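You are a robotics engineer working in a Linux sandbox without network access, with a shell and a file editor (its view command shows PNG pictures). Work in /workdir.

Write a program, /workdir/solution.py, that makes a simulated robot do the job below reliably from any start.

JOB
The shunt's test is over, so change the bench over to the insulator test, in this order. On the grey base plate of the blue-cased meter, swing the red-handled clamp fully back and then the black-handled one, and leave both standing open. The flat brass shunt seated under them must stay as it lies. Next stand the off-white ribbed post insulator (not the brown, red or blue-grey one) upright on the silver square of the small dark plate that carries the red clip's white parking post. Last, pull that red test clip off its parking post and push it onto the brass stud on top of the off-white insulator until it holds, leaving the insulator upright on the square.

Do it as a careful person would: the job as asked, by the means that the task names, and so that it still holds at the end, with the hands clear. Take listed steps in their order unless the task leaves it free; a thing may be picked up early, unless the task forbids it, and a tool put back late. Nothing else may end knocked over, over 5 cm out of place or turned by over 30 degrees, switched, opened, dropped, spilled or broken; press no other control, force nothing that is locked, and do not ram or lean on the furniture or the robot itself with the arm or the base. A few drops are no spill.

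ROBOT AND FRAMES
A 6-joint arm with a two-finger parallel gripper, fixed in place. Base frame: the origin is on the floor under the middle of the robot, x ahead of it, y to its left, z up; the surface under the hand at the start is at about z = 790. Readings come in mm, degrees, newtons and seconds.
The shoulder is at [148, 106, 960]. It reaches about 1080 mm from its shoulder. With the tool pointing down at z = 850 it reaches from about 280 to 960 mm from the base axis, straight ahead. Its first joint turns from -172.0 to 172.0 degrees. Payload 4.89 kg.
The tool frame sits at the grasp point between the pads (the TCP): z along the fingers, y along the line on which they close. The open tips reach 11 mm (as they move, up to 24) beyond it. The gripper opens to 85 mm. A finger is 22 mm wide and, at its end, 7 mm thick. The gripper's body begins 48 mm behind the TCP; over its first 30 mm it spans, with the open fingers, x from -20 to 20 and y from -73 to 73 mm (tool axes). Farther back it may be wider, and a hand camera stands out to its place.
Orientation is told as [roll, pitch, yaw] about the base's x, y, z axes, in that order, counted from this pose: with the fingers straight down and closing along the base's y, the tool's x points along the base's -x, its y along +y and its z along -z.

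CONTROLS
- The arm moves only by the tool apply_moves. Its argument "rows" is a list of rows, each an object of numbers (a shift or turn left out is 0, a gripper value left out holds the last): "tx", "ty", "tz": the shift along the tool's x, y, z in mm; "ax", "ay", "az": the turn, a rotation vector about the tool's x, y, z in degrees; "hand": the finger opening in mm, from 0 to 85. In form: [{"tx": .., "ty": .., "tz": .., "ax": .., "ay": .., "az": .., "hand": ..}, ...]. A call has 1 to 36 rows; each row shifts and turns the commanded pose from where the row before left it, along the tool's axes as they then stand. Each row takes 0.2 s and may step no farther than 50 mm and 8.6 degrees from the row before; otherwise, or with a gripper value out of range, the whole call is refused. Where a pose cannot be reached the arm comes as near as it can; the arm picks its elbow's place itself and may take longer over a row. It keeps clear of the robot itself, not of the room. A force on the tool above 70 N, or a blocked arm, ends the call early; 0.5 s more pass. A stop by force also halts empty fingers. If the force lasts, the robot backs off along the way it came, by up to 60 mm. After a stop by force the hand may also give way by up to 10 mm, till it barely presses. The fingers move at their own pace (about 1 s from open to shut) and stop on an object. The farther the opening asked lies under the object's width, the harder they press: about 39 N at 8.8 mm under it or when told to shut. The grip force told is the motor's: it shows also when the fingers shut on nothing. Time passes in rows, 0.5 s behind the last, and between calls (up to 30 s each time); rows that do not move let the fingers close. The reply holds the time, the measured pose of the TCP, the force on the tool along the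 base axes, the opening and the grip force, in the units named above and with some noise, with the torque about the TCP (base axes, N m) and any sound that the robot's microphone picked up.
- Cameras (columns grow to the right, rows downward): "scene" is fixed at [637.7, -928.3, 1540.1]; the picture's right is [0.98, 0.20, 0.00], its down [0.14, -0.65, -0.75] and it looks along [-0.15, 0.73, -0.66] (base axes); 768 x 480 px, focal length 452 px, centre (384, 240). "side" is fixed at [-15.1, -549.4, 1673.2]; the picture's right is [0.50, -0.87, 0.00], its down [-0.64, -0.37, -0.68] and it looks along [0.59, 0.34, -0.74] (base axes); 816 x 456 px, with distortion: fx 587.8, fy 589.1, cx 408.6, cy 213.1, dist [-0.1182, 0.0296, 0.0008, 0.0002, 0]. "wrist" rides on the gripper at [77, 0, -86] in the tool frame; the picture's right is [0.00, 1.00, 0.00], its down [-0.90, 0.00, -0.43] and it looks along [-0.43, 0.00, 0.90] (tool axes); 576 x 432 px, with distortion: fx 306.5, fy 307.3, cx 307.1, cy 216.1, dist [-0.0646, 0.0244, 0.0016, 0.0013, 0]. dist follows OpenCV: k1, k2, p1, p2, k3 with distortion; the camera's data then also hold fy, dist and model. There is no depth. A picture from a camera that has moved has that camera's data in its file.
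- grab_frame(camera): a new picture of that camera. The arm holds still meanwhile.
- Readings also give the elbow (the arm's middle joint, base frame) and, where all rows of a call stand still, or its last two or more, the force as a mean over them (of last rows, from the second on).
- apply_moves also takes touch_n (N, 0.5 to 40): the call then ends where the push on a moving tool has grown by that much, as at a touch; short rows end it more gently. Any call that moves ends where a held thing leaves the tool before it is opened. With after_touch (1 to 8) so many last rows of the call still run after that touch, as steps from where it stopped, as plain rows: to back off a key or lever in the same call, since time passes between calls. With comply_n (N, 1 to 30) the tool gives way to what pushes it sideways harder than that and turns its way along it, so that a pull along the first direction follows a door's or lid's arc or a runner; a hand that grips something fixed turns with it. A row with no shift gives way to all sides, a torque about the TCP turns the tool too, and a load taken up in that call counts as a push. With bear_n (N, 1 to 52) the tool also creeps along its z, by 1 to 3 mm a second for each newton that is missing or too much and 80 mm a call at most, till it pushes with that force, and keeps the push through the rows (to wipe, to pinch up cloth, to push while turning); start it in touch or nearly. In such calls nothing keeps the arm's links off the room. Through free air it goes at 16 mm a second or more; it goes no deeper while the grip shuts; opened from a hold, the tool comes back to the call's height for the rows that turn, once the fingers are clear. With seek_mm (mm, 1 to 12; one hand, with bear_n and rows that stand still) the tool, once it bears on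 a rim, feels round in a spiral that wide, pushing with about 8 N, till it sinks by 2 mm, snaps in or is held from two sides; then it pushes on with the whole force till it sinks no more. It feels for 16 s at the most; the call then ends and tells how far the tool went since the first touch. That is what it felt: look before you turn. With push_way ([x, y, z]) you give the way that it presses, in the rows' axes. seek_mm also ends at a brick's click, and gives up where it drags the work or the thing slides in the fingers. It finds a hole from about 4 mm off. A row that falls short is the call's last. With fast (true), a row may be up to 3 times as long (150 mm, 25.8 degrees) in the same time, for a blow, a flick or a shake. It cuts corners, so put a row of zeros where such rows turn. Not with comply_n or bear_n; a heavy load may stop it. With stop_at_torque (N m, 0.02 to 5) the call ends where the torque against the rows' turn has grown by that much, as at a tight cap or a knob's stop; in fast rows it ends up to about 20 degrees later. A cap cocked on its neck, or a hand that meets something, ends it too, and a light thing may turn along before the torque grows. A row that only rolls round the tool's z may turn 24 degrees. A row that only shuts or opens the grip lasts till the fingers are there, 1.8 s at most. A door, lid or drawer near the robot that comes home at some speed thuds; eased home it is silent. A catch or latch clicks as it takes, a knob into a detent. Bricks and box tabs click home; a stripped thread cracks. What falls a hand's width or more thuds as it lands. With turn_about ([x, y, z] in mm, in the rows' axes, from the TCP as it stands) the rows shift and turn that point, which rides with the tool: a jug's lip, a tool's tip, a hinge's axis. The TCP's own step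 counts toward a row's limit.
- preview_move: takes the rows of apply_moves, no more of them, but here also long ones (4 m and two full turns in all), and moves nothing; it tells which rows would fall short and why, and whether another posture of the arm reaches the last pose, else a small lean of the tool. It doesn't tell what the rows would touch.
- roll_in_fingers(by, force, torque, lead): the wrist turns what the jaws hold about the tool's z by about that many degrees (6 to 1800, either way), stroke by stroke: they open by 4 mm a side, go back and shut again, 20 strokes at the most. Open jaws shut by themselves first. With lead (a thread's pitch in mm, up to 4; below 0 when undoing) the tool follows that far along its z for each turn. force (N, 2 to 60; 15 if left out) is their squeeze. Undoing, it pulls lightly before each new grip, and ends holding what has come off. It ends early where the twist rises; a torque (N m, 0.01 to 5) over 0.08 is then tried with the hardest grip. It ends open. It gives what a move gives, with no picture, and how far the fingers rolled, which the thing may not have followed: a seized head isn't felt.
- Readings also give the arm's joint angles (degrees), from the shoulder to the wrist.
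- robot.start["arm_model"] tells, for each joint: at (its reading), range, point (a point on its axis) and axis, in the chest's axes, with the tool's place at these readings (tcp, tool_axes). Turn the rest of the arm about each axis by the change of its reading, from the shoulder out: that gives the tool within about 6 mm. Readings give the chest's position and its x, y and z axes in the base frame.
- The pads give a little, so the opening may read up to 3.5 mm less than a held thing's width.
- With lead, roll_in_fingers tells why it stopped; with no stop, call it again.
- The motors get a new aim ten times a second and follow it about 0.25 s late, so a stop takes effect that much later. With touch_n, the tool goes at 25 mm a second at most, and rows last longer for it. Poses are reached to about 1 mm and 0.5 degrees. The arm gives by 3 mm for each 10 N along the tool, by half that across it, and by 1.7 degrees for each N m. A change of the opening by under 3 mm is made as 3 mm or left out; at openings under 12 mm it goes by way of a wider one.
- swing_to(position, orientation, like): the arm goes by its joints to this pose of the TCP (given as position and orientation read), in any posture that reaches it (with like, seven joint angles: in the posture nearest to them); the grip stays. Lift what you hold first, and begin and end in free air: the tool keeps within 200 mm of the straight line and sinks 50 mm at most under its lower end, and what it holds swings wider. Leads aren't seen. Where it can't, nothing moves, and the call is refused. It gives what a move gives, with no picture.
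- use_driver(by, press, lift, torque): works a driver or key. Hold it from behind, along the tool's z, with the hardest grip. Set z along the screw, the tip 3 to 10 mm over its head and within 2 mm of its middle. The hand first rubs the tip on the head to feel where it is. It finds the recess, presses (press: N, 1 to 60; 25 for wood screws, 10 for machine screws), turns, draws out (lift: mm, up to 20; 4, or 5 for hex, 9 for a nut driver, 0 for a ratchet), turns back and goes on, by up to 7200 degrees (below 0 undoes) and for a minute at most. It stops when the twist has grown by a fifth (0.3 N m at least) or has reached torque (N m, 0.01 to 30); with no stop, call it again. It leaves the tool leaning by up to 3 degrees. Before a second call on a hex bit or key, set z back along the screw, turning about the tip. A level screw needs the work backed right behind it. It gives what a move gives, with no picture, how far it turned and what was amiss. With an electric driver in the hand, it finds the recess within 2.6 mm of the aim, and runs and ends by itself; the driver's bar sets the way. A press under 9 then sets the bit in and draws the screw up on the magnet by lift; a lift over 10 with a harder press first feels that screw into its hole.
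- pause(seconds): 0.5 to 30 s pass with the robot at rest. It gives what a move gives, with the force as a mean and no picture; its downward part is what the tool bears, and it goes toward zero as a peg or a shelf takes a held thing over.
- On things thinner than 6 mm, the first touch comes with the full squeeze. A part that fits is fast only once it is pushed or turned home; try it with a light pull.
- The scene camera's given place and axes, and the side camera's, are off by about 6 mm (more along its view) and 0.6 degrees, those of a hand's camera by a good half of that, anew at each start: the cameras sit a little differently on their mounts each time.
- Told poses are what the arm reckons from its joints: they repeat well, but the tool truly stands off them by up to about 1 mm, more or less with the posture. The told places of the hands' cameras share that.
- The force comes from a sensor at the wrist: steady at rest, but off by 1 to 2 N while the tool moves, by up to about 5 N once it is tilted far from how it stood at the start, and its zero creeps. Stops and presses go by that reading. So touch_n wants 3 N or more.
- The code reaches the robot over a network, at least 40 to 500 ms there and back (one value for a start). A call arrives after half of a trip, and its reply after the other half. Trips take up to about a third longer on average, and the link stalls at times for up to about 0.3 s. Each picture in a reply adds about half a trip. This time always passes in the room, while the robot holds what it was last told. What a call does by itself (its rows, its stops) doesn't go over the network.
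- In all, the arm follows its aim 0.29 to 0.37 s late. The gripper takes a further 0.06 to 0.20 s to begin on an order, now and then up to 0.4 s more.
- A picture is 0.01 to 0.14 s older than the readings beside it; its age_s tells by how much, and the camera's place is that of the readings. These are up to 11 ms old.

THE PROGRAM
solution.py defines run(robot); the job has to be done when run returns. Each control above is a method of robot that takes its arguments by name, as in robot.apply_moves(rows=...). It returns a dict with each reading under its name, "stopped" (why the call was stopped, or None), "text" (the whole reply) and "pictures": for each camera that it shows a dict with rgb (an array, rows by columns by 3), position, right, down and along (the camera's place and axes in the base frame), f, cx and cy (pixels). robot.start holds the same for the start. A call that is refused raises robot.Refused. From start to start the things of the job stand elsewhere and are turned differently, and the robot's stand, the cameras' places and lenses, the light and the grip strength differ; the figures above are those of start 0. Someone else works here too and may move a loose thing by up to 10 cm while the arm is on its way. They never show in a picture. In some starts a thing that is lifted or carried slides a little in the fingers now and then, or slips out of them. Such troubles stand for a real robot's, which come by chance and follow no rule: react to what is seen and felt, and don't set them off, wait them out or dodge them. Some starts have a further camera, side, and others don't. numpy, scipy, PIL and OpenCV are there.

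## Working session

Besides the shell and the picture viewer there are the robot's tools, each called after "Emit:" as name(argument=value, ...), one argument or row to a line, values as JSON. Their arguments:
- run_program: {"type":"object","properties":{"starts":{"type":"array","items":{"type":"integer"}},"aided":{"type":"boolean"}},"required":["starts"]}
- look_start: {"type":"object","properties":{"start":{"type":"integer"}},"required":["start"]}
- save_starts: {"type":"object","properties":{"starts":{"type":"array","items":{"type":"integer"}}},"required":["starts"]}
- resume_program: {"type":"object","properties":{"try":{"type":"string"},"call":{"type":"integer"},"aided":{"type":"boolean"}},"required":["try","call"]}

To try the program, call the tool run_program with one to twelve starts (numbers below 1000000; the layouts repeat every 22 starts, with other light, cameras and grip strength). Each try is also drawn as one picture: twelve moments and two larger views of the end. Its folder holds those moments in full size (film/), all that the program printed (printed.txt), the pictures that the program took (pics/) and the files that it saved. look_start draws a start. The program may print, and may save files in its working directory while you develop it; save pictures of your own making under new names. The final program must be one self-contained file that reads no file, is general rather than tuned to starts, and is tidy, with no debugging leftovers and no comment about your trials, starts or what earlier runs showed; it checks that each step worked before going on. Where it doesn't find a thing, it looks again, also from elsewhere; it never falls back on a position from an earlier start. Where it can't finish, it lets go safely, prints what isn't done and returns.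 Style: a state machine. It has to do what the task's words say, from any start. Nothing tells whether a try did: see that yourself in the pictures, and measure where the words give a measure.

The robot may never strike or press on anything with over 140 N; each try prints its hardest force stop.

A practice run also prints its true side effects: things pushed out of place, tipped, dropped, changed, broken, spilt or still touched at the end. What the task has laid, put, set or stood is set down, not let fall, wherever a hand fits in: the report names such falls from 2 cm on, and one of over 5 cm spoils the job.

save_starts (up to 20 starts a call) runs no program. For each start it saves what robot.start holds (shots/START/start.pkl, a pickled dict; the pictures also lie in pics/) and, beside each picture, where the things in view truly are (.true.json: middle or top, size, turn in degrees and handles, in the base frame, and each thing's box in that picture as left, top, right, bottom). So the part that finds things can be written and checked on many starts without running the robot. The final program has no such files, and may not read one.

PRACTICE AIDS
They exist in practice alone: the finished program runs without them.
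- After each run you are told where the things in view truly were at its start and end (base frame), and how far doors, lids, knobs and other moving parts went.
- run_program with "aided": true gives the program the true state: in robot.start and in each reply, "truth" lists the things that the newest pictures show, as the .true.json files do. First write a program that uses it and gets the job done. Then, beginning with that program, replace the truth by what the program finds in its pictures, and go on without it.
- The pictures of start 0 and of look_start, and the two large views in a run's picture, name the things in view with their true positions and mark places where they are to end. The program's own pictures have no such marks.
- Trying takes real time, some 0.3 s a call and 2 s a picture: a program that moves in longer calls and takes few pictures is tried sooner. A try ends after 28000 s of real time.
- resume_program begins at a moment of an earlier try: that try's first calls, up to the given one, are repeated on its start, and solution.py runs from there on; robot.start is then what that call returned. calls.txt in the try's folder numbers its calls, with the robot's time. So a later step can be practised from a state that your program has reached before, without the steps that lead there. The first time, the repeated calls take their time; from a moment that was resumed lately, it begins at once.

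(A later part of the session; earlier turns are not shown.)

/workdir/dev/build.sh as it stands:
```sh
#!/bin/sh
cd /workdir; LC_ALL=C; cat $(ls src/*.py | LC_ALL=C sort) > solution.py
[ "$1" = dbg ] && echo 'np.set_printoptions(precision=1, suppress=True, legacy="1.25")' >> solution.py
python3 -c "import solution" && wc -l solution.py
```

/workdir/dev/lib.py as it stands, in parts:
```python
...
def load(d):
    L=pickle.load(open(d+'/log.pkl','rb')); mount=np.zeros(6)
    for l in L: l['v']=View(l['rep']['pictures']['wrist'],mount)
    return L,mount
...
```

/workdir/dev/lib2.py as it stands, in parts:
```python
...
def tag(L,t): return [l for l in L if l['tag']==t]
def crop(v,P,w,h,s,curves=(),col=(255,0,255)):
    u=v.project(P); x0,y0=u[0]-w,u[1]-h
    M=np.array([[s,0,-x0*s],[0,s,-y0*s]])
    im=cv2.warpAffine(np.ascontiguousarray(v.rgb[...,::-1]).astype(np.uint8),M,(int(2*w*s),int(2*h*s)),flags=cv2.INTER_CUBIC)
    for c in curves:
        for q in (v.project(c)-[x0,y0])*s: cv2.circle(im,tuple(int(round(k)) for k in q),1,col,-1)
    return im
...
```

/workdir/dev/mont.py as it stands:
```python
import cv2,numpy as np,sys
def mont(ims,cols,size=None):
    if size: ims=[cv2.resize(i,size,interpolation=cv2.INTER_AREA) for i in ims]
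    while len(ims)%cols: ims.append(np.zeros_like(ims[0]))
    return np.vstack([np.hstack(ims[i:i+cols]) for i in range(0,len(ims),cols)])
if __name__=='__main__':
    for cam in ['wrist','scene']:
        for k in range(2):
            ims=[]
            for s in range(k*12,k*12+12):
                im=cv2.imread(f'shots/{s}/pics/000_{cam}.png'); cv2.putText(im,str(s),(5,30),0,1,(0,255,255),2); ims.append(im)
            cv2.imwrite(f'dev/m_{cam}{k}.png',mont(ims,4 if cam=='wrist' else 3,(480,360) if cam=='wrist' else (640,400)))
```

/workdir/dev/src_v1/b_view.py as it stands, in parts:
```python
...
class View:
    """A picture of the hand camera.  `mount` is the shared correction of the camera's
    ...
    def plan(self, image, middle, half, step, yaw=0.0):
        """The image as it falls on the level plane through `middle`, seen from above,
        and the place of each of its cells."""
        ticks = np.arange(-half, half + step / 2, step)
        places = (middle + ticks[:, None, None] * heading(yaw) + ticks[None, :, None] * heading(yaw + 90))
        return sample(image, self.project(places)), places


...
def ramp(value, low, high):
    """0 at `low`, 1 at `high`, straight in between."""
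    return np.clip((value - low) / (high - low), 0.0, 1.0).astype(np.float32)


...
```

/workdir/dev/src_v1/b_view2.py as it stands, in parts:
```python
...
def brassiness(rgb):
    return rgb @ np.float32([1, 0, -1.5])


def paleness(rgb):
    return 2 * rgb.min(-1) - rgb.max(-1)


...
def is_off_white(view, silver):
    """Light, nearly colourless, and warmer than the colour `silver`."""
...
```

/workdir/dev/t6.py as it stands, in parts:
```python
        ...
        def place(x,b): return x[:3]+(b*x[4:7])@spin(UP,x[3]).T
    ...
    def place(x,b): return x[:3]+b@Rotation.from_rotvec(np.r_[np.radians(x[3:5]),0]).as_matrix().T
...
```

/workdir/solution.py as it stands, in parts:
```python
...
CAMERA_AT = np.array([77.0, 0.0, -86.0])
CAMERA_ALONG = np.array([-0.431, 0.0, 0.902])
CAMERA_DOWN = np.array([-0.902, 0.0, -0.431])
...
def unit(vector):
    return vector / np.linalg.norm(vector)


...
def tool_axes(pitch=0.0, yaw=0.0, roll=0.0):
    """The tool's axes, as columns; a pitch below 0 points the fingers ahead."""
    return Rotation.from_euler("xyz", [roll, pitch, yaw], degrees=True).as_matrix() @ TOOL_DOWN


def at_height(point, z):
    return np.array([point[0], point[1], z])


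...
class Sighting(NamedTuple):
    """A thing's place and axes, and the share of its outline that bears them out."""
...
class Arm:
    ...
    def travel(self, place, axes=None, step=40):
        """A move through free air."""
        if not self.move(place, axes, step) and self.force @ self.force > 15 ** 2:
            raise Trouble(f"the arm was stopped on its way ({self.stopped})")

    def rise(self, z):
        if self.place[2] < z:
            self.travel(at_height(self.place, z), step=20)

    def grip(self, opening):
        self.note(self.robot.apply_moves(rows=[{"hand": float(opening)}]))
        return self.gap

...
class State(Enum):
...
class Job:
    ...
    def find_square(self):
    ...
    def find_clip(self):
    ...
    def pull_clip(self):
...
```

```bash
cd /workdir && ls -la runs/010_start2 runs/010_start2/* | head -40; cat runs/010_start2/printed.txt | head -80; diff solution.py <(cat $(ls src/*.py | LC_ALL=C sort)) | head; cat dev/lib.py dev/lib2.py
```

```text
-rw-r--r-- 1 agent agent    3881 Jan  1  1970 runs/010_start2/calls.txt
-rw-r--r-- 1 agent agent 1089009 Jan  1  1970 runs/010_start2/film.png
-rw-r--r-- 1 agent agent    5398 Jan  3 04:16 runs/010_start2/printed.txt
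-rw-r--r-- 1 agent agent    1212 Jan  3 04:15 runs/010_start2/solution.py

runs/010_start2:
total 1096
drwxr-xr-x  4 agent agent    4096 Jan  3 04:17 .
drwxr-xr-x 30 agent agent    4096 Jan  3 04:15 ..
-rw-r--r--  1 agent agent    3881 Jan  1  1970 calls.txt
drwxr-xr-x  2 agent agent    4096 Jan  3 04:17 film
-rw-r--r--  1 agent agent 1089009 Jan  1  1970 film.png
drwxr-xr-x  2 agent agent    4096 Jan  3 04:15 pics
-rw-r--r--  1 agent agent    5398 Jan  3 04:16 printed.txt
-rw-r--r--  1 agent agent    1212 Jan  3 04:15 solution.py

runs/010_start2/film:
total 3368
drwxr-xr-x 2 agent agent   4096 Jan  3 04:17 .
drwxr-xr-x 4 agent agent   4096 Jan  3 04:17 ..
-rw-r--r-- 1 agent agent 302256 Jan  1  1970 00_0s.png
-rw-r--r-- 1 agent agent 302256 Jan  1  1970 01_0s.png
-rw-r--r-- 1 agent agent 276579 Jan  1  1970 02_5s.png
-rw-r--r-- 1 agent agent 276579 Jan  1  1970 03_5s.png
-rw-r--r-- 1 agent agent 276579 Jan  1  1970 04_5s.png
-rw-r--r-- 1 agent agent 276752 Jan  1  1970 05_10s.png
-rw-r--r-- 1 agent agent 276752 Jan  1  1970 06_10s.png
-rw-r--r-- 1 agent agent 276703 Jan  1  1970 07_15s.png
-rw-r--r-- 1 agent agent 276703 Jan  1  1970 08_15s.png
-rw-r--r-- 1 agent agent 276703 Jan  1  1970 09_15s.png
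-rw-r--r-- 1 agent agent 302306 Jan  1  1970 10_18s.png
-rw-r--r-- 1 agent agent 302306 Jan  1  1970 11_18s.png

runs/010_start2/pics:
total 1472
drwxr-xr-x 2 agent agent   4096 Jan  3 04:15 .
drwxr-xr-x 4 agent agent   4096 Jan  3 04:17 ..
-rw-r--r-- 1 agent agent    195 Jan  1  1970 000_scene.json
-rw-r--r-- 1 agent agent 538762 Jan  1  1970 000_scene.png
-rw-r--r-- 1 agent agent    273 Jan  1  1970 000_side.json
{'stopped': None, 'text': 'would fall short: row 2 (row 2: joint 4 at its end (1 is at the shoulder); short by 17.0 mm and 15.0 degrees; another posture of the arm reaches the last pose)', 'would fall short': 'row 2 (row 2: joint 4 at its end (1 is at the shoulder); short by 17.0 mm and 15.0 degrees; another posture of the arm reaches the last pose)', 'truth': [{'name': 'micro-ohmmeter left clamp', 'centre': [604.0, -300.0, 852.0], 'handles': [[543.0, -300.0, 881.0]], 'moves': 'turns', 'axis': [0.0, 1.0, 0.0], 'pivot': [690.0, -300.0, 844.0], 'now': -0.0, 'shut_open': [0.0, 80.0]}, {'name': 'micro-ohmmeter right clamp', 'centre': [604.0, -400.0, 852.0], 'handles': [[543.0, -400.0, 881.0]], 'moves': 'turns', 'axis': [0.0, 1.0, 0.0], 'pivot': [690.0, -400.0, 844.0], 'now': -0.0, 'shut_open': [0.0, 80.0]}, {'name': 'current shunt', 'centre': [607.0, -316.0, 817.0], 'size': [120.0, 22.0, 14.0], 'yaw': -73.0, 'tilt': 0, 'foot_top_z': [810.0, 824.0]}, {'name': 'post insulator', 'centre': [501.0, 249.0, 835.0], 'size': [60.0, 60.0, 90.0], 'yaw': 89.0, 'tilt': 0, 'foot_top_z': [790.0, 880.0]}, {'name': 'earth plate', 'top': [575.0, 40.0, 802.0], 'size': [100.0, 100.0], 'yaw': -90.0}, {'name': 'test clip', 'centre': [555.0, -75.0, 895.0], 'size': [22.0, 26.0, 58.0], 'yaw': -90.0, 'tilt': 0, 'foot_top_z': [866.0, 925.0]}, {'name': 'red test lead', 'centre': [664.0, -105.0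, 829.0], 'corners': [[642.0, -151.0, 803.0], [715.0, -144.0, 793.0], [741.0, -40.0, 835.0], [571.0, -75.0, 910.0]], 'top_z': 910.0}, {'name': 'fuse checker test button', 'centre': [606.0, -595.0, 845.0], 'handles': [[605.0, -595.0, 849.0]], 'moves': 'slides', 'axis': [0.35, 0.0, -0.94], 'now': -0.0, 'shut_open': [0.0, 3.0]}, {'name': 'micro-ohmmeter range dial', 'centre': [862.0, -285.0, 895.0], 'handles': [[859.0, -285.0, 899.0]], 'moves': 'turns', 'axis': [0.54, 0.0, -0.84], 'pivot': [868.0, -285.0, 886.0], 'now': 50.0, 'shut_open': [0.0, 100.0]}, {'name': 'micro-ohmmeter start button', 'centre': [870.0, -370.0, 895.0], 'handles': [[868.0, -370.0, 898.0]], 'moves': 'slides', 'axis': [0.54, 0.0, -0.84], 'now': -0.0, 'shut_open': [0.0, 3.0]}, {'name': 'post insulator', 'centre': [871.0, -337.0, 1405.0], 'size': [60.0, 60.0, 90.0], 'yaw': -87.0, 'tilt': 0, 'foot_top_z': [1360.0, 1450.0]}, {'name': 'post insulator', 'centre': [872.0, -243.0, 1405.0], 'size': [60.0, 60.0, 90.0], 'yaw': -89.0, 'tilt': 0, 'foot_top_z': [1360.0, 1450.0]}, {'name': 'post insulator', 'centre': [872.0, -431.0, 1405.0], 'size': [60.0, 60.0, 90.0], 'yaw': -87.0, 'tilt': 0, 'foot_top_z': [1360.0, 1450.0]}]}
{'stopped': None, 'text': 'every row is in reach', 'every row is in reach': '', 'truth': [{'name': 'micro-ohmmeter left clamp', 'centre': [604.0, -300.0, 852.0], 'handles': [[543.0, -300.0, 881.0]], 'moves': 'turns', 'axis': [0.0, 1.0, 0.0], 'pivot': [690.0, -300.0, 844.0], 'now': -0.0, 'shut_open': [0.0, 80.0]}, {'name': 'micro-ohmmeter right clamp', 'centre': [604.0, -400.0, 852.0], 'handles': [[543.0, -400.0, 881.0]], 'moves': 'turns', 'axis': [0.0, 1.0, 0.0], 'pivot': [690.0, -400.0, 844.0], 'now': -0.0, 'shut_open': [0.0, 80.0]}, {'name': 'current shunt', 'centre': [607.0, -316.0, 817.0], 'size':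 [120.0, 22.0, 14.0], 'yaw': -73.0, 'tilt': 0, 'foot_top_z': [810.0, 824.0]}, {'name': 'post insulator', 'centre': [501.0, 249.0, 835.0], 'size': [60.0, 60.0, 90.0], 'yaw': 89.0, 'tilt': 0, 'foot_top_z': [790.0, 880.0]}, {'name': 'earth plate', 'top': [575.0, 40.0, 802.0], 'size': [100.0, 100.0], 'yaw': -90.0}, {'name': 'test clip', 'centre': [555.0, -75.0, 895.0], 'size': [22.0, 26.0, 58.0], 'yaw': -90.0, 'tilt': 0, 'foot_top_z': [866.0, 925.0]}, {'name': 'red test lead', 'centre': [664.0, -105.0, 829.0], 'corners': [[642.0, -151.0, 803.0], [715.0, -144.0, 793.0], [741.0, -40.0, 835.0], [571.0, -75.0, 910.0]], 'top_z': 910.0}, {'name': 'fuse checker test button', 'centre': [606.0, -595.0, 845.0], 'handles': [[605.0, -595.0, 849.0]], 'moves': 'slides', 'axis': [0.35, 0.0, -0.94], 'now': -0.0, 'shut_open': [0.0, 3.0]}, {'name': 'micro-ohmmeter range dial', 'centre': [862.0, -285.0, 895.0], 'handles': [[859.0, -285.0, 899.0]], 'moves': 'turns', 'axis': [0.54, 0.0, -0.84], 'pivot': [868.0, -285.0, 886.0], 'now': 50.0, 'shut_open': [0.0, 100.0]}, {'name': 'micro-ohmmeter start button', 'centre': [870.0, -370.0, 895.0], 'handles': [[868.0, -370.0, 898.0]], 'moves': 'slides', 'axis': [0.54, 0.0, -0.84], 'now': -0.0, 'shut_open': [0.0, 3.0]}, {'name': 'post insulator', 'centre': [871.0, -337.0, 1405.0], 'size': [60.0, 60.0, 90.0], 'yaw': -87.0, 'tilt': 0, 'foot_top_z': [1360.0, 1450.0]}, {'name': 'post insulator', 'centre': [872.0, -243.0, 1405.0], 'size': [60.0, 60.0, 90.0], 'yaw': -89.0, 'tilt': 0, 'foot_top_z': [1360.0, 1450.0]}, {'name': 'post insulator', 'centre': [872.0, -431.0, 1405.0], 'size': [60.0, 60.0, 90.0], 'yaw': -87.0, 'tilt': 0, 'foot_top_z': [1360.0, 1450.0]}]}
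(575, 40) 850 [(45, '+++++++'), (60, '+++++++'), (75, '..+.+++'), (90, '.....+.')]
(575, 40) 932 [(45, '+++++++'), (60, '+++++++'), (75, '..+++++'), (90, '..+..+.')]
(575, -160) 850 [(45, '+++++++'), (60, '.++++++'), (75, '.++.+++'), (90, '....++.')]
(575, -160) 932 [(45, '+++++++'), (60, '.++++++'), (75, '.++++++'), (90, '.+..++.')]
(725, -160) 850 [(45, '+++++++'), (60, '.++++++'), (75, '.++++++'), (90, '.+++++.')]
(725, -160) 932 [(45, '+++++++'), (60, '.++++++'), (75, '.++++++'), (90, '.+++++.')]
import glob,pickle,sys,time,os,json
import numpy as np, cv2
sys.path.insert(0,'/workdir/dev')
from mont import mont
src=''.join(open(f).read() for f in sorted(glob.glob('/workdir/src/*.py')))
exec(compile(src,'sol','exec'),globals())
def TT(l,name,near=None):
    c=[t for t in l['rep']['truth'] if t['name']==name]
    if near is not None: c.sort(key=lambda t: np.linalg.norm(np.array(t['centre'])-near))
    return c[0] if c else None
def load(d):
    L=pickle.load(open(d+'/log.pkl','rb')); mount=np.zeros(6)
    for l in L: l['v']=View(l['rep']['pictures']['wrist'],mount)
    return L,mount
np.set_printoptions(precision=2,suppress=True,linewidth=200)
from lib import *
def loadcal(d):
    L,mount=load(d); m,y=spot_square(L[0]['v'])
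    m,y=calibrate([l['v'] for l in L if l['tag']=='cal'],m,y)
    return L,m,y
def tag(L,t): return [l for l in L if l['tag']==t]
def crop(v,P,w,h,s,curves=(),col=(255,0,255)):
    u=v.project(P); x0,y0=u[0]-w,u[1]-h
    M=np.array([[s,0,-x0*s],[0,s,-y0*s]])
    im=cv2.warpAffine(np.ascontiguousarray(v.rgb[...,::-1]).astype(np.uint8),M,(int(2*w*s),int(2*h*s)),flags=cv2.INTER_CUBIC)
    for c in curves:
        for q in (v.project(c)-[x0,y0])*s: cv2.circle(im,tuple(int(round(k)) for k in q),1,col,-1)
    return im
def ring(c,ax,r,n=28):
    a=unit(np.cross(ax,[0.3,0.9,0.1])); b=np.cross(ax,a); t=np.linspace(0,2*np.pi,n,endpoint=False)
    return c+r*(np.cos(t)[:,None]*a+np.sin(t)[:,None]*b)
```

```bash
cd /workdir && cat runs/009_start41/printed.txt; cat runs/009_start41/calls.txt | head -150; cat shots/0/pics/000_scene.true.json | head -100
```

```text
FIND_SQUARE FIND_CLAMPS SWING_CLAMP CHECK_CLAMP   the red clamp stands at 79.7 degrees
SWING_CLAMP CHECK_CLAMP   the black clamp stands at 79.4 degrees
FIND_INSULATOR GRIP_INSULATOR   the insulator is not where it was
FIND_INSULATOR GRIP_INSULATOR   DBG 0.69 [1.2 0.3 0. ]
STAND_INSULATOR   DBG route [-33.2  84.4  78. ] 0
  DBG carried 59.6
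  DBG down [ 0.6 -0.3 50.2] 59.6 True
CHECK_INSULATOR   DBG [ 0.6 -0.3 -0.3]
FIND_CLIP PULL_CLIP   DBG held [-0.4 -0.1 38.6] [0.6 9. ] 22.0
SEAT_CLIP   DBG held [-0.1 -0.4 38.2] [0.7 8.8] 22.0
  DBG stud [ 0.2 -0.3  0. ] 1.0
  DBG touch [ 0.3 -0.   2.5] [-0.7  0.5  1. ]
  DBG push [ 0.4 -0.1  0.7] [-4.6  1.3 24.7] True
CHECK_CLIP   DBG [ 0.7 -0.3 -0.9] [0.9 9.9]
Done: the bench is set up for the insulator test.
1 1.1 s apply_moves
2 3.4 s apply_moves
3 3.9 s grab_frame
4 7.5 s apply_moves
5 7.9 s grab_frame
6 11.4 s apply_moves
7 11.9 s grab_frame
8 15.4 s apply_moves
9 15.8 s grab_frame
10 19.4 s apply_moves
11 19.8 s grab_frame
12 23.4 s apply_moves
13 23.8 s grab_frame
14 26.1 s apply_moves
15 29.4 s apply_moves
16 29.9 s grab_frame
17 32.0 s apply_moves
18 32.4 s grab_frame
19 35.1 s apply_moves
20 35.6 s grab_frame
21 38.7 s apply_moves
22 39.1 s grab_frame
23 41.5 s apply_moves
24 43.8 s apply_moves
25 45.4 s apply_moves
26 48.7 s apply_moves
27 50.0 s apply_moves
28 52.0 s apply_moves
29 55.3 s apply_moves
30 57.0 s apply_moves
31 58.9 s apply_moves
32 60.7 s apply_moves
33 64.0 s apply_moves
34 66.3 s apply_moves
35 68.2 s apply_moves
36 70.1 s apply_moves
37 73.4 s apply_moves
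38 76.6 s apply_moves
39 78.9 s apply_moves
40 80.2 s apply_moves
41 82.2 s apply_moves
42 83.9 s apply_moves
43 84.4 s grab_frame
44 86.8 s apply_moves
45 88.0 s apply_moves
46 90.1 s apply_moves
47 91.8 s apply_moves
48 95.0 s apply_moves
49 96.3 s apply_moves
50 98.2 s apply_moves
51 101.6 s apply_moves
52 103.9 s apply_moves
53 105.9 s apply_moves
54 107.9 s apply_moves
55 111.2 s apply_moves
56 113.5 s apply_moves
57 115.4 s apply_moves
58 117.5 s apply_moves
59 120.8 s apply_moves
60 123.7 s apply_moves
61 125.4 s apply_moves
62 126.7 s apply_moves
63 128.7 s apply_moves
64 130.4 s apply_moves
65 130.9 s grab_frame
66 133.4 s apply_moves
67 135.3 s apply_moves
68 139.8 s apply_moves
69 140.2 s grab_frame
70 142.5 s apply_moves
71 142.9 s grab_frame
72 145.2 s apply_moves
73 145.7 s grab_frame
74 147.9 s apply_moves
75 148.5 s grab_frame
76 150.9 s apply_moves
77 152.2 s apply_moves
78 154.0 s apply_moves
79 154.5 s grab_frame
80 156.6 s apply_moves
81 157.0 s grab_frame
82 159.3 s apply_moves
83 159.7 s grab_frame
84 161.9 s apply_moves
85 162.4 s grab_frame
86 165.9 s apply_moves
87 166.4 s grab_frame
88 169.0 s apply_moves
89 171.5 s apply_moves
90 174.2 s apply_moves
91 178.7 s apply_moves
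92 182.1 s apply_moves
93 183.8 s apply_moves
94 186.3 s apply_moves
95 188.0 s apply_moves
96 188.4 s grab_frame
97 190.7 s apply_moves
98 191.2 s grab_frame
99 193.4 s apply_moves
100 193.8 s grab_frame
101 196.0 s apply_moves
102 196.5 s grab_frame
103 199.3 s apply_moves
104 199.7 s grab_frame
105 202.8 s apply_moves
106 203.3 s grab_frame
107 205.6 s apply_moves
108 207.7 s apply_moves
109 211.2 s apply_moves
110 213.2 s apply_moves
111 217.5 s apply_moves
112 217.9 s grab_frame
113 221.9 s apply_moves
114 222.3 s grab_frame
115 224.8 s apply_moves
116 226.9 s apply_moves
117 228.3 s pause
118 230.4 s apply_moves
119 231.7 s apply_moves
120 232.9 s apply_moves
121 234.2 s apply_moves
122 235.5 s apply_moves
123 236.8 s apply_moves
124 238.0 s apply_moves
125 239.7 s apply_moves
126 241.4 s apply_moves
127 243.5 s apply_moves
128 245.8 s apply_moves
129 246.2 s grab_frame
130 249.3 s apply_moves
131 249.8 s grab_frame
132 252.1 s apply_moves
{"time_s": 0.0, "things": [{"name": "micro-ohmmeter left clamp", "centre": [604.0, -500.0, 852.0], "handles": [[543.0, -500.0, 881.0]], "moves": "turns", "axis": [0.0, 1.0, 0.0], "pivot": [690.0, -500.0, 844.0], "now": -0.0, "shut_open": [0.0, 80.0], "box": [365, 351, 473, 394]}, {"name": "micro-ohmmeter right clamp", "centre": [604.0, -600.0, 852.0], "handles": [[543.0, -600.0, 881.0]], "moves": "turns", "axis": [0.0, 1.0, 0.0], "pivot": [690.0, -600.0, 844.0], "now": -0.0, "shut_open": [0.0, 80.0], "box": [350, 404, 469, 451]}, {"name": "current shunt", "centre": [607.0, -526.0, 816.0], "size": [120.0, 22.0, 14.0], "yaw": -7.0, "tilt": 2, "foot_top_z": [807.0, 825.0], "box": [381, 386, 451, 418]}, {"name": "post insulator", "centre": [533.0, 51.0, 835.0], "size": [60.0, 60.0, 90.0], "yaw": 112.0, "tilt": 0, "foot_top_z": [790.0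, 880.0], "box": [409, 181, 433, 216]}, {"name": "earth plate", "top": [575.0, -160.0, 802.0], "size": [100.0, 100.0], "yaw": -90.0}, {"name": "test clip", "centre": [555.0, -275.0, 895.0], "size": [22.0, 26.0, 58.0], "yaw": -90.0, "tilt": 0, "foot_top_z": [866.0, 925.0], "box": [404, 253, 418, 278]}, {"name": "red test lead", "centre": [663.0, -305.0, 829.0], "corners": [[642.0, -351.0, 803.0], [715.0, -344.0, 793.0], [741.0, -240.0, 835.0], [571.0, -275.0, 910.0]], "top_z": 910.0, "box": [418, 261, 498, 339]}, {"name": "insulation tester test button", "centre": [820.0, -210.0, 887.0], "handles": [[820.0, -210.0, 891.0]], "moves": "slides", "axis": [0.0, 0.0, -1.0], "now": -0.0, "shut_open": [0.0, 3.0], "box": [535, 260, 547, 271]}, {"name": "insulation tester range dial", "centre": [812.0, -110.0, 891.0], "handles": [[812.0, -110.0, 896.0]], "moves": "turns", "axis": [0.0, 0.0, -1.0], "pivot": [812.0, -110.0, 880.0], "now": 0.0, "shut_open": [0.0, 150.0], "box": [527, 224, 541, 241]}, {"name": "black earth lead", "centre": [679.0, -56.0, 808.0], "corners": [[630.0, -90.0, 812.0], [741.0, -80.0, 835.0], [702.0, -42.0, 799.0], [642.0, -43.0, 798.0]], "top_z": 835.0, "box": [450, 233, 499, 242]}, {"name": "capacitor", "centre": [869.0, -247.0, 1409.0], "size": [50.0, 50.0, 99.0], "yaw": -91.0, "tilt": 0, "foot_top_z": [1360.0, 1459.0], "box": [643, 0, 678, 39]}, {"name": "capacitor", "centre": [869.0, -160.0, 1409.0], "size": [50.0, 50.0, 99.0], "yaw": -91.0, "tilt": 0, "foot_top_z": [1360.0, 1459.0], "box": [630, 0, 653, 19]}, {"name": "capacitor", "centre": [868.0, -333.0, 1409.0], "size": [50.0, 50.0, 99.0], "yaw": -89.0, "tilt": 0, "foot_top_z": [1360.0, 1459.0], "box": [659, 0, 733, 64]}]}
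```

```bash
cd /workdir && cat > dev/drop_collect.py <<'EOF'

import pickle
np.set_printoptions(precision=1, suppress=True, legacy="1.25")
class Collect(Job):
    def truth(self, name, near):
        rep = self.arm.robot.grab_frame(camera="scene")
        c = [t for t in rep['truth'] if t['name'] == name]
        c.sort(key=lambda t: np.linalg.norm(np.array(t['centre']) - near))
        return c[0] if c else None
    def shoot(self, name, near, tag):
        arm = self.arm
        arm.rise(self.bench + 220)
        t = self.truth(name, near)
        print(tag, t)
        c = np.array(t['centre']) if t else near
        for target, p, y, d in [(at_height(c + [30, -50, 0], self.bench), 0, 0, 370), (c, 12, 0, 260), (c, -12, 30, 240), (c, 5, -40, 240)]:
            axes = tool_axes(p, y)
            arm.travel(target - axes @ (CAMERA_AT + d * unit(CAMERA_ALONG - 0.12 * CAMERA_DOWN)), axes)
            rep = arm.robot.grab_frame(camera="wrist")
            self.log.append(dict(tag=tag, truth=t, pic=rep['pictures']['wrist']))
def run(robot):
    j = Collect(robot); arm = j.arm; j.log = []
    rng = np.random.default_rng(int(robot.start['pictures']['wrist']['rgb'].astype(int).sum()))
    j.find_square(); s = State.FIND_INSULATOR
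    while s is not State.STAND_INSULATOR: s = getattr(j, s.name.lower())()
    arm.rise(j.bench + 175)
    P = j.square
    # on the plate's edge
    spot = at_height(P + [-20, 85 + rng.uniform(0, 15), 0], j.bench + 90)
    arm.travel(at_height(spot, arm.place[2]), tool_axes()); arm.travel(spot, step=10); arm.grip(85)
    j.shoot('post insulator', spot, 'edge')
    s = State.FIND_INSULATOR
    try:
        for _ in range(6):
            if s is State.STAND_INSULATOR: break
            s = getattr(j, s.name.lower())()
    except Trouble as e: print(e)
    if s is State.STAND_INSULATOR:
        arm.rise(j.bench + 175)
        yaw = rng.uniform(-60, 60)
        spot = at_height(P + [-10, 40, 0], j.bench + 95)
        arm.travel(at_height(spot, arm.place[2]), tool_axes(-50 if rng.random() < .5 else 45, yaw)); arm.travel(spot, step=10); arm.grip(85)
        j.shoot('post insulator', spot, 'lying')
    j.find_clip(); clip = j.clip
    j.insulator = Sighting(P, np.eye(3), 1)
    j.pull_clip()
    arm.travel(arm.place + [0, rng.uniform(0, 60), 0]); arm.grip(50)
    j.shoot('test clip', arm.place, 'clip')
    pickle.dump(dict(log=j.log, mount=arm.mount, square=P, silver=j.silver), open('drop.pkl', 'wb'))
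EOF
dev/build.sh && cat dev/drop_collect.py >> solution.py
```

```text
970 solution.py
```

Emit:
run_program(
  starts=[1,3,6,9],
  aided=true,
)

```text
start 1: the program ran to its end; ended at 135 s after 95 calls; force stops 0; side effects: insulator white tipped; insulator white was not pressed home; test clip was not pressed home; picture: runs/011_start1/film.png
truly, at the start (base frame, mm): micro-ohmmeter left clamp middle [654.0, -450.0, 852.0], turned to -0.0 degrees (shut 0.0, open 80.0); micro-ohmmeter right clamp middle [654.0, -550.0, 852.0], turned to -0.0 degrees (shut 0.0, open 80.0); current shunt middle [665.0, -500.0, 815.0], turned 180.0 degrees; post insulator middle [590.0, 120.0, 835.0], turned -95.0 degrees; earth plate top [625.0, -110.0, 802.0], turned -90.0 degrees; test clip middle [605.0, -225.0, 895.0], turned -90.0 degrees; surge arrester middle [700.0, 110.0, 835.0], turned -94.0 degrees; black earth lead middle [729.0, -5.0, 808.0]; insulation tester range dial middle [862.0, -60.0, 891.0], turned to 0.0 degrees (shut 0.0, open 150.0); parts tray middle [405.0, 110.0, 812.0], turned -90.0 degrees; post insulator middle [600.0, 230.0, 835.0], turned -95.0 degrees; red test lead middle [714.0, -255.0, 829.0]; insulation tester test button middle [870.0, -160.0, 887.0], slid to -0.0 (shut 0.0, open 3.0); post insulator middle [710.0, 230.0, 835.0], turned -90.0 degrees; capacitor middle [919.0, -110.0, 1409.0], turned -91.0 degrees
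truly, at the end (base frame, mm): micro-ohmmeter left clamp middle [654.0, -450.0, 852.0], turned to -0.0 degrees (shut 0.0, open 80.0); micro-ohmmeter right clamp middle [654.0, -550.0, 852.0], turned to -0.0 degrees (shut 0.0, open 80.0); current shunt middle [665.0, -500.0, 815.0], turned 180.0 degrees; post insulator middle [555.0, 155.0, 819.0], turned -77.0 degrees; earth plate top [625.0, -110.0, 802.0], turned -90.0 degrees; test clip middle [534.0, -119.0, 809.0], turned -159.0 degrees; red test lead middle [667.0, -206.0, 807.0]; black earth lead middle [729.0, -5.0, 808.0]; surge arrester middle [700.0, 110.0, 835.0], turned -94.0 degrees; parts tray middle [405.0, 110.0, 812.0], turned -90.0 degrees; insulation tester range dial middle [862.0, -60.0, 891.0], turned to 0.0 degrees (shut 0.0, open 150.0); insulation tester test button middle [870.0, -160.0, 887.0], slid to -0.0 (shut 0.0, open 3.0); fuse drawer middle [431.0, 0.0, 639.0], slid to 0.0 (shut 0.0, open 328.0); post insulator middle [600.0, 230.0, 835.0], turned -95.0 degrees; insulation tester middle [912.0, -110.0, 835.0], turned -90.0 degrees; post insulator middle [710.0, 230.0, 835.0], turned -90.0 degrees
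truly, parts that move: micro-ohmmeter left clamp turns from 0 (shut) to 80 (open) degrees: -0 at the start, -0 to -0 on the way, -0 at the end; micro-ohmmeter right clamp turns from 0 (shut) to 80 (open) degrees: -0 at the start, -0 to -0 on the way, -0 at the end; insulation tester range dial turns from 0 (shut) to 150 (open) degrees: 0 at the start, 0 to 0 on the way, 0 at the end; insulation tester test button slides from 0 (shut) to 3 (open) mm: -0 at the start, -0 to -0 on the way, -0 at the end; micro-ohmmeter range dial turns from 0 (shut) to 100 (open) degrees: 50 at the start, 50 to 50 on the way, 50 at the end; fuse drawer slides from 0 (shut) to 328 (open) mm: 0 at the start, 0 to 0 on the way, 0 at the end; micro-ohmmeter start button slides from 0 (shut) to 3 (open) mm: -0 at the start, -0 to -0 on the way, -0 at the end
  DBG 0.56 [ 1.4 -0.1  0. ]
edge {'name': 'post insulator', 'centre': [605.0, -12.0, 840.0], 'size': [60.0, 60.0, 90.0], 'yaw': -94.0, 'tilt': 13, 'foot_top_z': [789.0, 891.0]}
  DBG 0.6 [ 1.2 -0.2  0. ]
lying {'name': 'post insulator', 'centre': [555.0, 155.0, 819.0], 'size': [60.0, 60.0, 90.0], 'yaw': -77.0, 'tilt': 90, 'foot_top_z': [777.0, 861.0]}
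  DBG held [ 0.5 -1.5 37.5] [0.7 9. ] 21.8
clip {'name': 'test clip', 'centre': [534.0, -119.0, 809.0], 'size': [22.0, 26.0, 58.0], 'yaw': -159.0, 'tilt': 90, 'foot_top_z': [798.0, 820.0]}

start 3: the program ran to its end; ended at 165 s after 124 calls; force stops 0; side effects: insulator white tipped; insulator white was dropped, not set down; test clip was not pressed home; insulator white was not pressed home; picture: runs/011_start3/film.png
truly, at the start (base frame, mm): micro-ohmmeter left clamp middle [604.0, -300.0, 852.0], turned to -0.0 degrees (shut 0.0, open 80.0); micro-ohmmeter right clamp middle [604.0, -400.0, 852.0], turned to -0.0 degrees (shut 0.0, open 80.0); current shunt middle [604.0, -384.0, 817.0], turned -92.0 degrees; post insulator middle [582.0, 264.0, 835.0], turned -58.0 degrees; earth plate top [575.0, 40.0, 802.0], turned -90.0 degrees; test clip middle [555.0, -75.0, 895.0], turned -90.0 degrees; red test lead middle [664.0, -105.0, 829.0]; micro-ohmmeter range dial middle [862.0, -285.0, 895.0], turned to 50.0 degrees (shut 0.0, open 100.0); post insulator middle [872.0, -336.0, 1405.0], turned -87.0 degrees; post insulator middle [872.0, -243.0, 1405.0], turned -89.0 degrees; micro-ohmmeter start button middle [870.0, -370.0, 895.0], slid to -0.0 (shut 0.0, open 3.0); fuse checker test button middle [606.0, -595.0, 845.0], slid to -0.0 (shut 0.0, open 3.0); post insulator middle [872.0, -431.0, 1405.0], turned -87.0 degrees
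truly, at the end (base frame, mm): micro-ohmmeter left clamp middle [604.0, -300.0, 852.0], turned to -0.0 degrees (shut 0.0, open 80.0); micro-ohmmeter right clamp middle [604.0, -400.0, 852.0], turned to -0.0 degrees (shut 0.0, open 80.0); current shunt middle [604.0, -384.0, 817.0], turned -92.0 degrees; post insulator middle [521.0, 181.0, 820.0], turned 121.0 degrees; earth plate top [575.0, 40.0, 802.0], turned -90.0 degrees; test clip middle [468.0, 30.0, 801.0], turned -28.0 degrees; red test lead middle [609.0, -50.0, 806.0]; black earth lead middle [679.0, 145.0, 808.0]; parts tray middle [369.0, 261.0, 812.0], turned -91.0 degrees; surge arrester middle [670.0, 260.0, 835.0], turned -94.0 degrees; insulation tester range dial middle [812.0, 90.0, 891.0], turned to 0.0 degrees (shut 0.0, open 150.0); insulation tester test button middle [820.0, -10.0, 887.0], slid to -0.0 (shut 0.0, open 3.0); post insulator middle [570.0, 380.0, 835.0], turned -95.0 degrees; insulation tester middle [862.0, 40.0, 835.0], turned -90.0 degrees; post insulator middle [680.0, 380.0, 835.0], turned -90.0 degrees; voltage transformer middle [775.0, 320.0, 835.0], turned -87.0 degrees
truly, parts that move: micro-ohmmeter left clamp turns from 0 (shut) to 80 (open) degrees: -0 at the start, -0 to -0 on the way, -0 at the end; micro-ohmmeter right clamp turns from 0 (shut) to 80 (open) degrees: -0 at the start, -0 to -0 on the way, -0 at the end; micro-ohmmeter range dial turns from 0 (shut) to 100 (open) degrees: 50 at the start, 50 to 50 on the way, 50 at the end; micro-ohmmeter start button slides from 0 (shut) to 3 (open) mm: -0 at the start, -0 to -0 on the way, -0 at the end; fuse checker test button slides from 0 (shut) to 3 (open) mm: -0 at the start, -0 to -0 on the way, -0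 at the end; insulation tester test button slides from 0 (shut) to 3 (open) mm: -0 at the start, -0 to -0 on the way, -0 at the end; insulation tester range dial turns from 0 (shut) to 150 (open) degrees: 0 at the start, 0 to 0 on the way, 0 at the end
  DBG 0.6 [1.1 0.4 0. ]
edge {'name': 'post insulator', 'centre': [551.0, 131.0, 842.0], 'size': [60.0, 60.0, 90.0], 'yaw': -97.0, 'tilt': 21, 'foot_top_z': [788.0, 896.0]}
  DBG 0.44 [ 0.5  0.5 -0. ]
  the insulator is not between the fingers
  DBG 0.6 [0.9 0.5 0. ]
  the insulator is not between the fingers
  DBG 0.71 [0.7 0.3 0. ]
lying {'name': 'post insulator', 'centre': [521.0, 181.0, 820.0], 'size': [60.0, 60.0, 90.0], 'yaw': 121.0, 'tilt': 90, 'foot_top_z': [778.0, 861.0]}
  DBG held [ 0.5 -0.  36.9] [1.9 9.4] 21.8
clip {'name': 'test clip', 'centre': [468.0, 30.0, 801.0], 'size': [22.0, 26.0, 58.0], 'yaw': -28.0, 'tilt': 90, 'foot_top_z': [790.0, 812.0]}

start 6: the program ran to its end; ended at 148 s after 95 calls; force stops 0; side effects: insulator white tipped; test clip was not pressed home; picture: runs/011_start6/film.png
truly, at the start (base frame, mm): micro-ohmmeter left clamp middle [604.0, -400.0, 852.0], turned to -0.0 degrees (shut 0.0, open 80.0); micro-ohmmeter right clamp middle [604.0, -500.0, 852.0], turned to -0.0 degrees (shut 0.0, open 80.0); current shunt middle [615.0, -450.0, 815.0], turned 180.0 degrees; post insulator middle [540.0, 170.0, 835.0], turned -95.0 degrees; earth plate top [575.0, -60.0, 802.0], turned -90.0 degrees; test clip middle [555.0, -175.0, 895.0], turned -90.0 degrees; red test lead middle [664.0, -205.0, 829.0]; insulation tester test button middle [820.0, -110.0, 887.0], slid to -0.0 (shut 0.0, open 3.0); capacitor middle [869.0, -147.0, 1409.0], turned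 -91.0 degrees; capacitor middle [868.0, -233.0, 1409.0], turned -89.0 degrees; capacitor middle [869.0, -60.0, 1409.0], turned -91.0 degrees; insulation tester range dial middle [812.0, -10.0, 891.0], turned to 0.0 degrees (shut 0.0, open 150.0); black earth lead middle [679.0, 44.0, 808.0]; post insulator middle [872.0, -343.0, 1405.0], turned -89.0 degrees
truly, at the end (base frame, mm): micro-ohmmeter left clamp middle [604.0, -400.0, 852.0], turned to -0.0 degrees (shut 0.0, open 80.0); micro-ohmmeter right clamp middle [604.0, -500.0, 852.0], turned to -0.0 degrees (shut 0.0, open 80.0); current shunt middle [615.0, -450.0, 815.0], turned 180.0 degrees; post insulator middle [611.0, -282.0, 820.0], turned 90.0 degrees; earth plate top [575.0, -60.0, 802.0], turned -90.0 degrees; test clip middle [468.0, -95.0, 801.0], turned -21.0 degrees; red test lead middle [613.0, -160.0, 805.0]; black earth lead middle [679.0, 44.0, 808.0]; parts tray middle [355.0, 160.0, 812.0], turned -90.0 degrees; surge arrester middle [650.0, 160.0, 835.0], turned -94.0 degrees; insulation tester test button middle [820.0, -110.0, 887.0], slid to -0.0 (shut 0.0, open 3.0); insulation tester range dial middle [812.0, -10.0, 891.0], turned to 0.0 degrees (shut 0.0, open 150.0); fuse drawer middle [381.0, 50.0, 639.0], slid to 0.0 (shut 0.0, open 328.0); post insulator middle [550.0, 280.0, 835.0], turned -95.0 degrees; insulation tester middle [862.0, -60.0, 835.0], turned -90.0 degrees; post insulator middle [660.0, 280.0, 835.0], turned -90.0 degrees
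truly, parts that move: micro-ohmmeter left clamp turns from 0 (shut) to 80 (open) degrees: -0 at the start, -0 to -0 on the way, -0 at the end; micro-ohmmeter right clamp turns from 0 (shut) to 80 (open) degrees: -0 at the start, -0 to -0 on the way, -0 at the end; insulation tester test button slides from 0 (shut) to 3 (open) mm: -0 at the start, -0 to -0 on the way, -0 at the end; insulation tester range dial turns from 0 (shut) to 150 (open) degrees: 0 at the start, 0 to 0 on the way, 0 at the end; micro-ohmmeter range dial turns from 0 (shut) to 100 (open) degrees: 50 at the start, 50 to 50 on the way, 50 at the end; fuse drawer slides from 0 (shut) to 328 (open) mm: 0 at the start, 0 to 0 on the way, 0 at the end; micro-ohmmeter start button slides from 0 (shut) to 3 (open) mm: -0 at the start, -0 to -0 on the way, -0 at the end; micro-ohmmeter power switch turns from 0 (shut) to 50 (open) degrees: -0 at the start, -0 to -0 on the way, -0 at the end
  DBG 0.56 [1.4 0.6 0. ]
edge {'name': 'post insulator', 'centre': [554.0, 38.0, 840.0], 'size': [60.0, 60.0, 90.0], 'yaw': -103.0, 'tilt': 13, 'foot_top_z': [788.0, 892.0]}
  DBG 0.6 [1.7 0.1 0. ]
lying {'name': 'post insulator', 'centre': [611.0, -282.0, 820.0], 'size': [60.0, 60.0, 90.0], 'yaw': 90.0, 'tilt': 90, 'foot_top_z': [779.0, 861.0]}
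  DBG held [ 1.4  0.4 44.5] [3.4 9.6] 21.8
clip {'name': 'test clip', 'centre': [468.0, -95.0, 801.0], 'size': [22.0, 26.0, 58.0], 'yaw': -21.0, 'tilt': 90, 'foot_top_z': [790.0, 812.0]}

start 9: the program ran to its end; ended at 153 s after 110 calls; force stops 0; side effects: insulator white tipped; insulator white was dropped, not set down; test clip was not pressed home; insulator white was not pressed home; picture: runs/011_start9/film.png
truly, at the start (base frame, mm): micro-ohmmeter left clamp middle [604.0, -350.0, 852.0], turned to -0.0 degrees (shut 0.0, open 80.0); micro-ohmmeter right clamp middle [604.0, -450.0, 852.0], turned to -0.0 degrees (shut 0.0, open 80.0); current shunt middle [615.0, -400.0, 815.0], turned 180.0 degrees; post insulator middle [540.0, 220.0, 835.0], turned -95.0 degrees; earth plate top [575.0, -10.0, 802.0], turned -90.0 degrees; test clip middle [555.0, -125.0, 895.0], turned -90.0 degrees; post insulator middle [872.0, -293.0, 1405.0], turned -89.0 degrees; post insulator middle [871.0, -387.0, 1405.0], turned -87.0 degrees
truly, at the end (base frame, mm): micro-ohmmeter left clamp middle [604.0, -350.0, 852.0], turned to -0.0 degrees (shut 0.0, open 80.0); micro-ohmmeter right clamp middle [604.0, -450.0, 852.0], turned to -0.0 degrees (shut 0.0, open 80.0); current shunt middle [615.0, -400.0, 815.0], turned 180.0 degrees; post insulator middle [484.0, 88.0, 822.0], turned 136.0 degrees; earth plate top [575.0, -10.0, 802.0], turned -90.0 degrees; test clip middle [466.0, -22.0, 801.0], turned -25.0 degrees; red test lead middle [608.0, -98.0, 806.0]; black earth lead middle [679.0, 94.0, 808.0]; parts tray middle [349.0, 210.0, 812.0], turned -92.0 degrees; surge arrester middle [650.0, 210.0, 835.0], turned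 -94.0 degrees; fuse drawer middle [381.0, 100.0, 639.0], slid to 0.0 (shut 0.0, open 328.0); insulation tester range dial middle [812.0, 40.0, 891.0], turned to 0.0 degrees (shut 0.0, open 150.0); insulation tester test button middle [820.0, -60.0, 887.0], slid to -0.0 (shut 0.0, open 3.0); post insulator middle [550.0, 330.0, 835.0], turned -95.0 degrees; insulation tester middle [862.0, -10.0, 835.0], turned -90.0 degrees; post insulator middle [660.0, 330.0, 835.0], turned -90.0 degrees
truly, parts that move: micro-ohmmeter left clamp turns from 0 (shut) to 80 (open) degrees: -0 at the start, -0 to -0 on the way, -0 at the end; micro-ohmmeter right clamp turns from 0 (shut) to 80 (open) degrees: -0 at the start, -0 to -0 on the way, -0 at the end; insulation tester test button slides from 0 (shut) to 3 (open) mm: -0 at the start, -0 to -0 on the way, -0 at the end; insulation tester range dial turns from 0 (shut) to 150 (open) degrees: 0 at the start, 0 to 0 on the way, 0 at the end; micro-ohmmeter range dial turns from 0 (shut) to 100 (open) degrees: 50 at the start, 50 to 50 on the way, 50 at the end; fuse drawer slides from 0 (shut) to 328 (open) mm: 0 at the start, 0 to 0 on the way, 0 at the end; micro-ohmmeter start button slides from 0 (shut) to 3 (open) mm: -0 at the start, -0 to -0 on the way, -0 at the end
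  DBG 0.69 [ 0.9 -0.3  0. ]
edge {'name': 'post insulator', 'centre': [554.0, 92.0, 840.0], 'size': [60.0, 60.0, 90.0], 'yaw': -98.0, 'tilt': 11, 'foot_top_z': [789.0, 890.0]}
  DBG 0.69 [ 1.1 -0.2  0. ]
  the insulator is not between the fingers
  DBG 0.65 [1.6 0.  0. ]
lying {'name': 'post insulator', 'centre': [484.0, 88.0, 822.0], 'size': [60.0, 60.0, 90.0], 'yaw': 136.0, 'tilt': 86, 'foot_top_z': [777.0, 867.0]}
  DBG held [-0.9 -0.1 39.4] [0.4 9.4] 22.0
clip {'name': 'test clip', 'centre': [466.0, -22.0, 801.0], 'size': [22.0, 26.0, 58.0], 'yaw': -25.0, 'tilt': 90, 'foot_top_z': [790.0, 812.0]}
```

```bash
cd /workdir && cat > dev/d1.py <<'EOF'
from lib2 import *
def dload(d):
    D=pickle.load(open(f'runs/{d}/drop.pkl','rb'))
    for l in D['log']: l['v']=View(l['pic'],D['mount'])
    return D
DS={d:dload(d) for d in ['011_start1','011_start3','011_start6','011_start9']}
if __name__=='__main__':
    ims=[]
    for d,D in DS.items():
        for t,w in (('edge',80),('lying',80),('clip',80)):
            L=tag(D['log'],t)
            for l in (L[1],L[2]):
                ims.append(crop(l['v'],np.array(l['truth']['centre']),w,w,1.6))
    cv2.imwrite('dev/v.png',mont(ims,6))
EOF
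python3 dev/d1.py
```

```text
(no output)
```

View /workdir/dev/v.png

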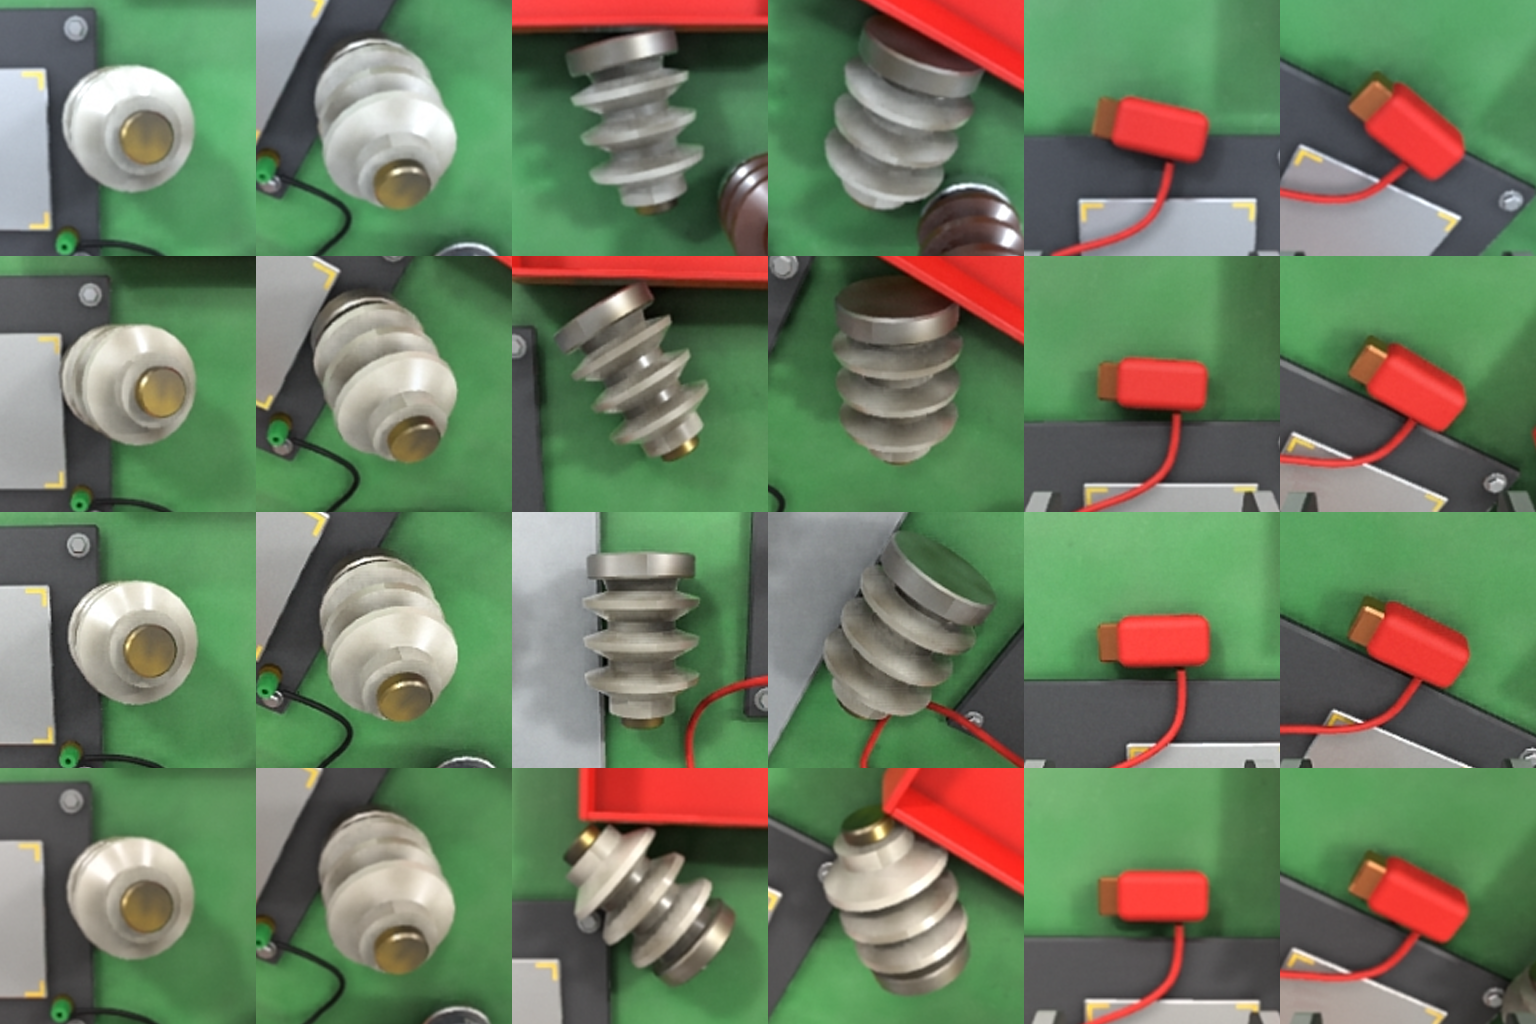

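```bash
cd /workdir && cat > dev/d2.py <<'EOF'
from d1 import *
ims=[]
Y={'011_start1':(13,-95),'011_start3':(31,-92),'011_start6':(0,-90),'011_start9':(-134,-90)}
for t in ('lying','clip'):
  row=[[],[],[]]
  for d,D in DS.items():
    l=tag(D['log'],t)[1]; v=l['v']; c=np.array(l['truth']['centre']); yaw=Y[d][0] if t=='lying' else 90
    p,_=v.plan(v.rgb,c,60,0.4,yaw)
    im=np.ascontiguousarray(p[...,::-1]).astype(np.uint8)
    for k in range(0,301,25): cv2.line(im,(0,k),(8,k),(255,255,255),1); cv2.line(im,(k,0),(k,8),(255,255,255),1)
    row[0].append(im)
    if t=='lying':
        m=np.dstack([is_off_white(v,D['silver']),ramp(paleness(v.rgb)/v.light,0.2,0.6),ramp(brassiness(v.rgb)/v.light,0,0.3)])
        p,_=v.plan(m,c,60,0.4,yaw); row[1].append((p*255).astype(np.uint8))
  ims+=row[0]+row[1]
cv2.imwrite('dev/v.png',mont(ims,4))
EOF
python3 dev/d2.py
```

```text
(no output)
```

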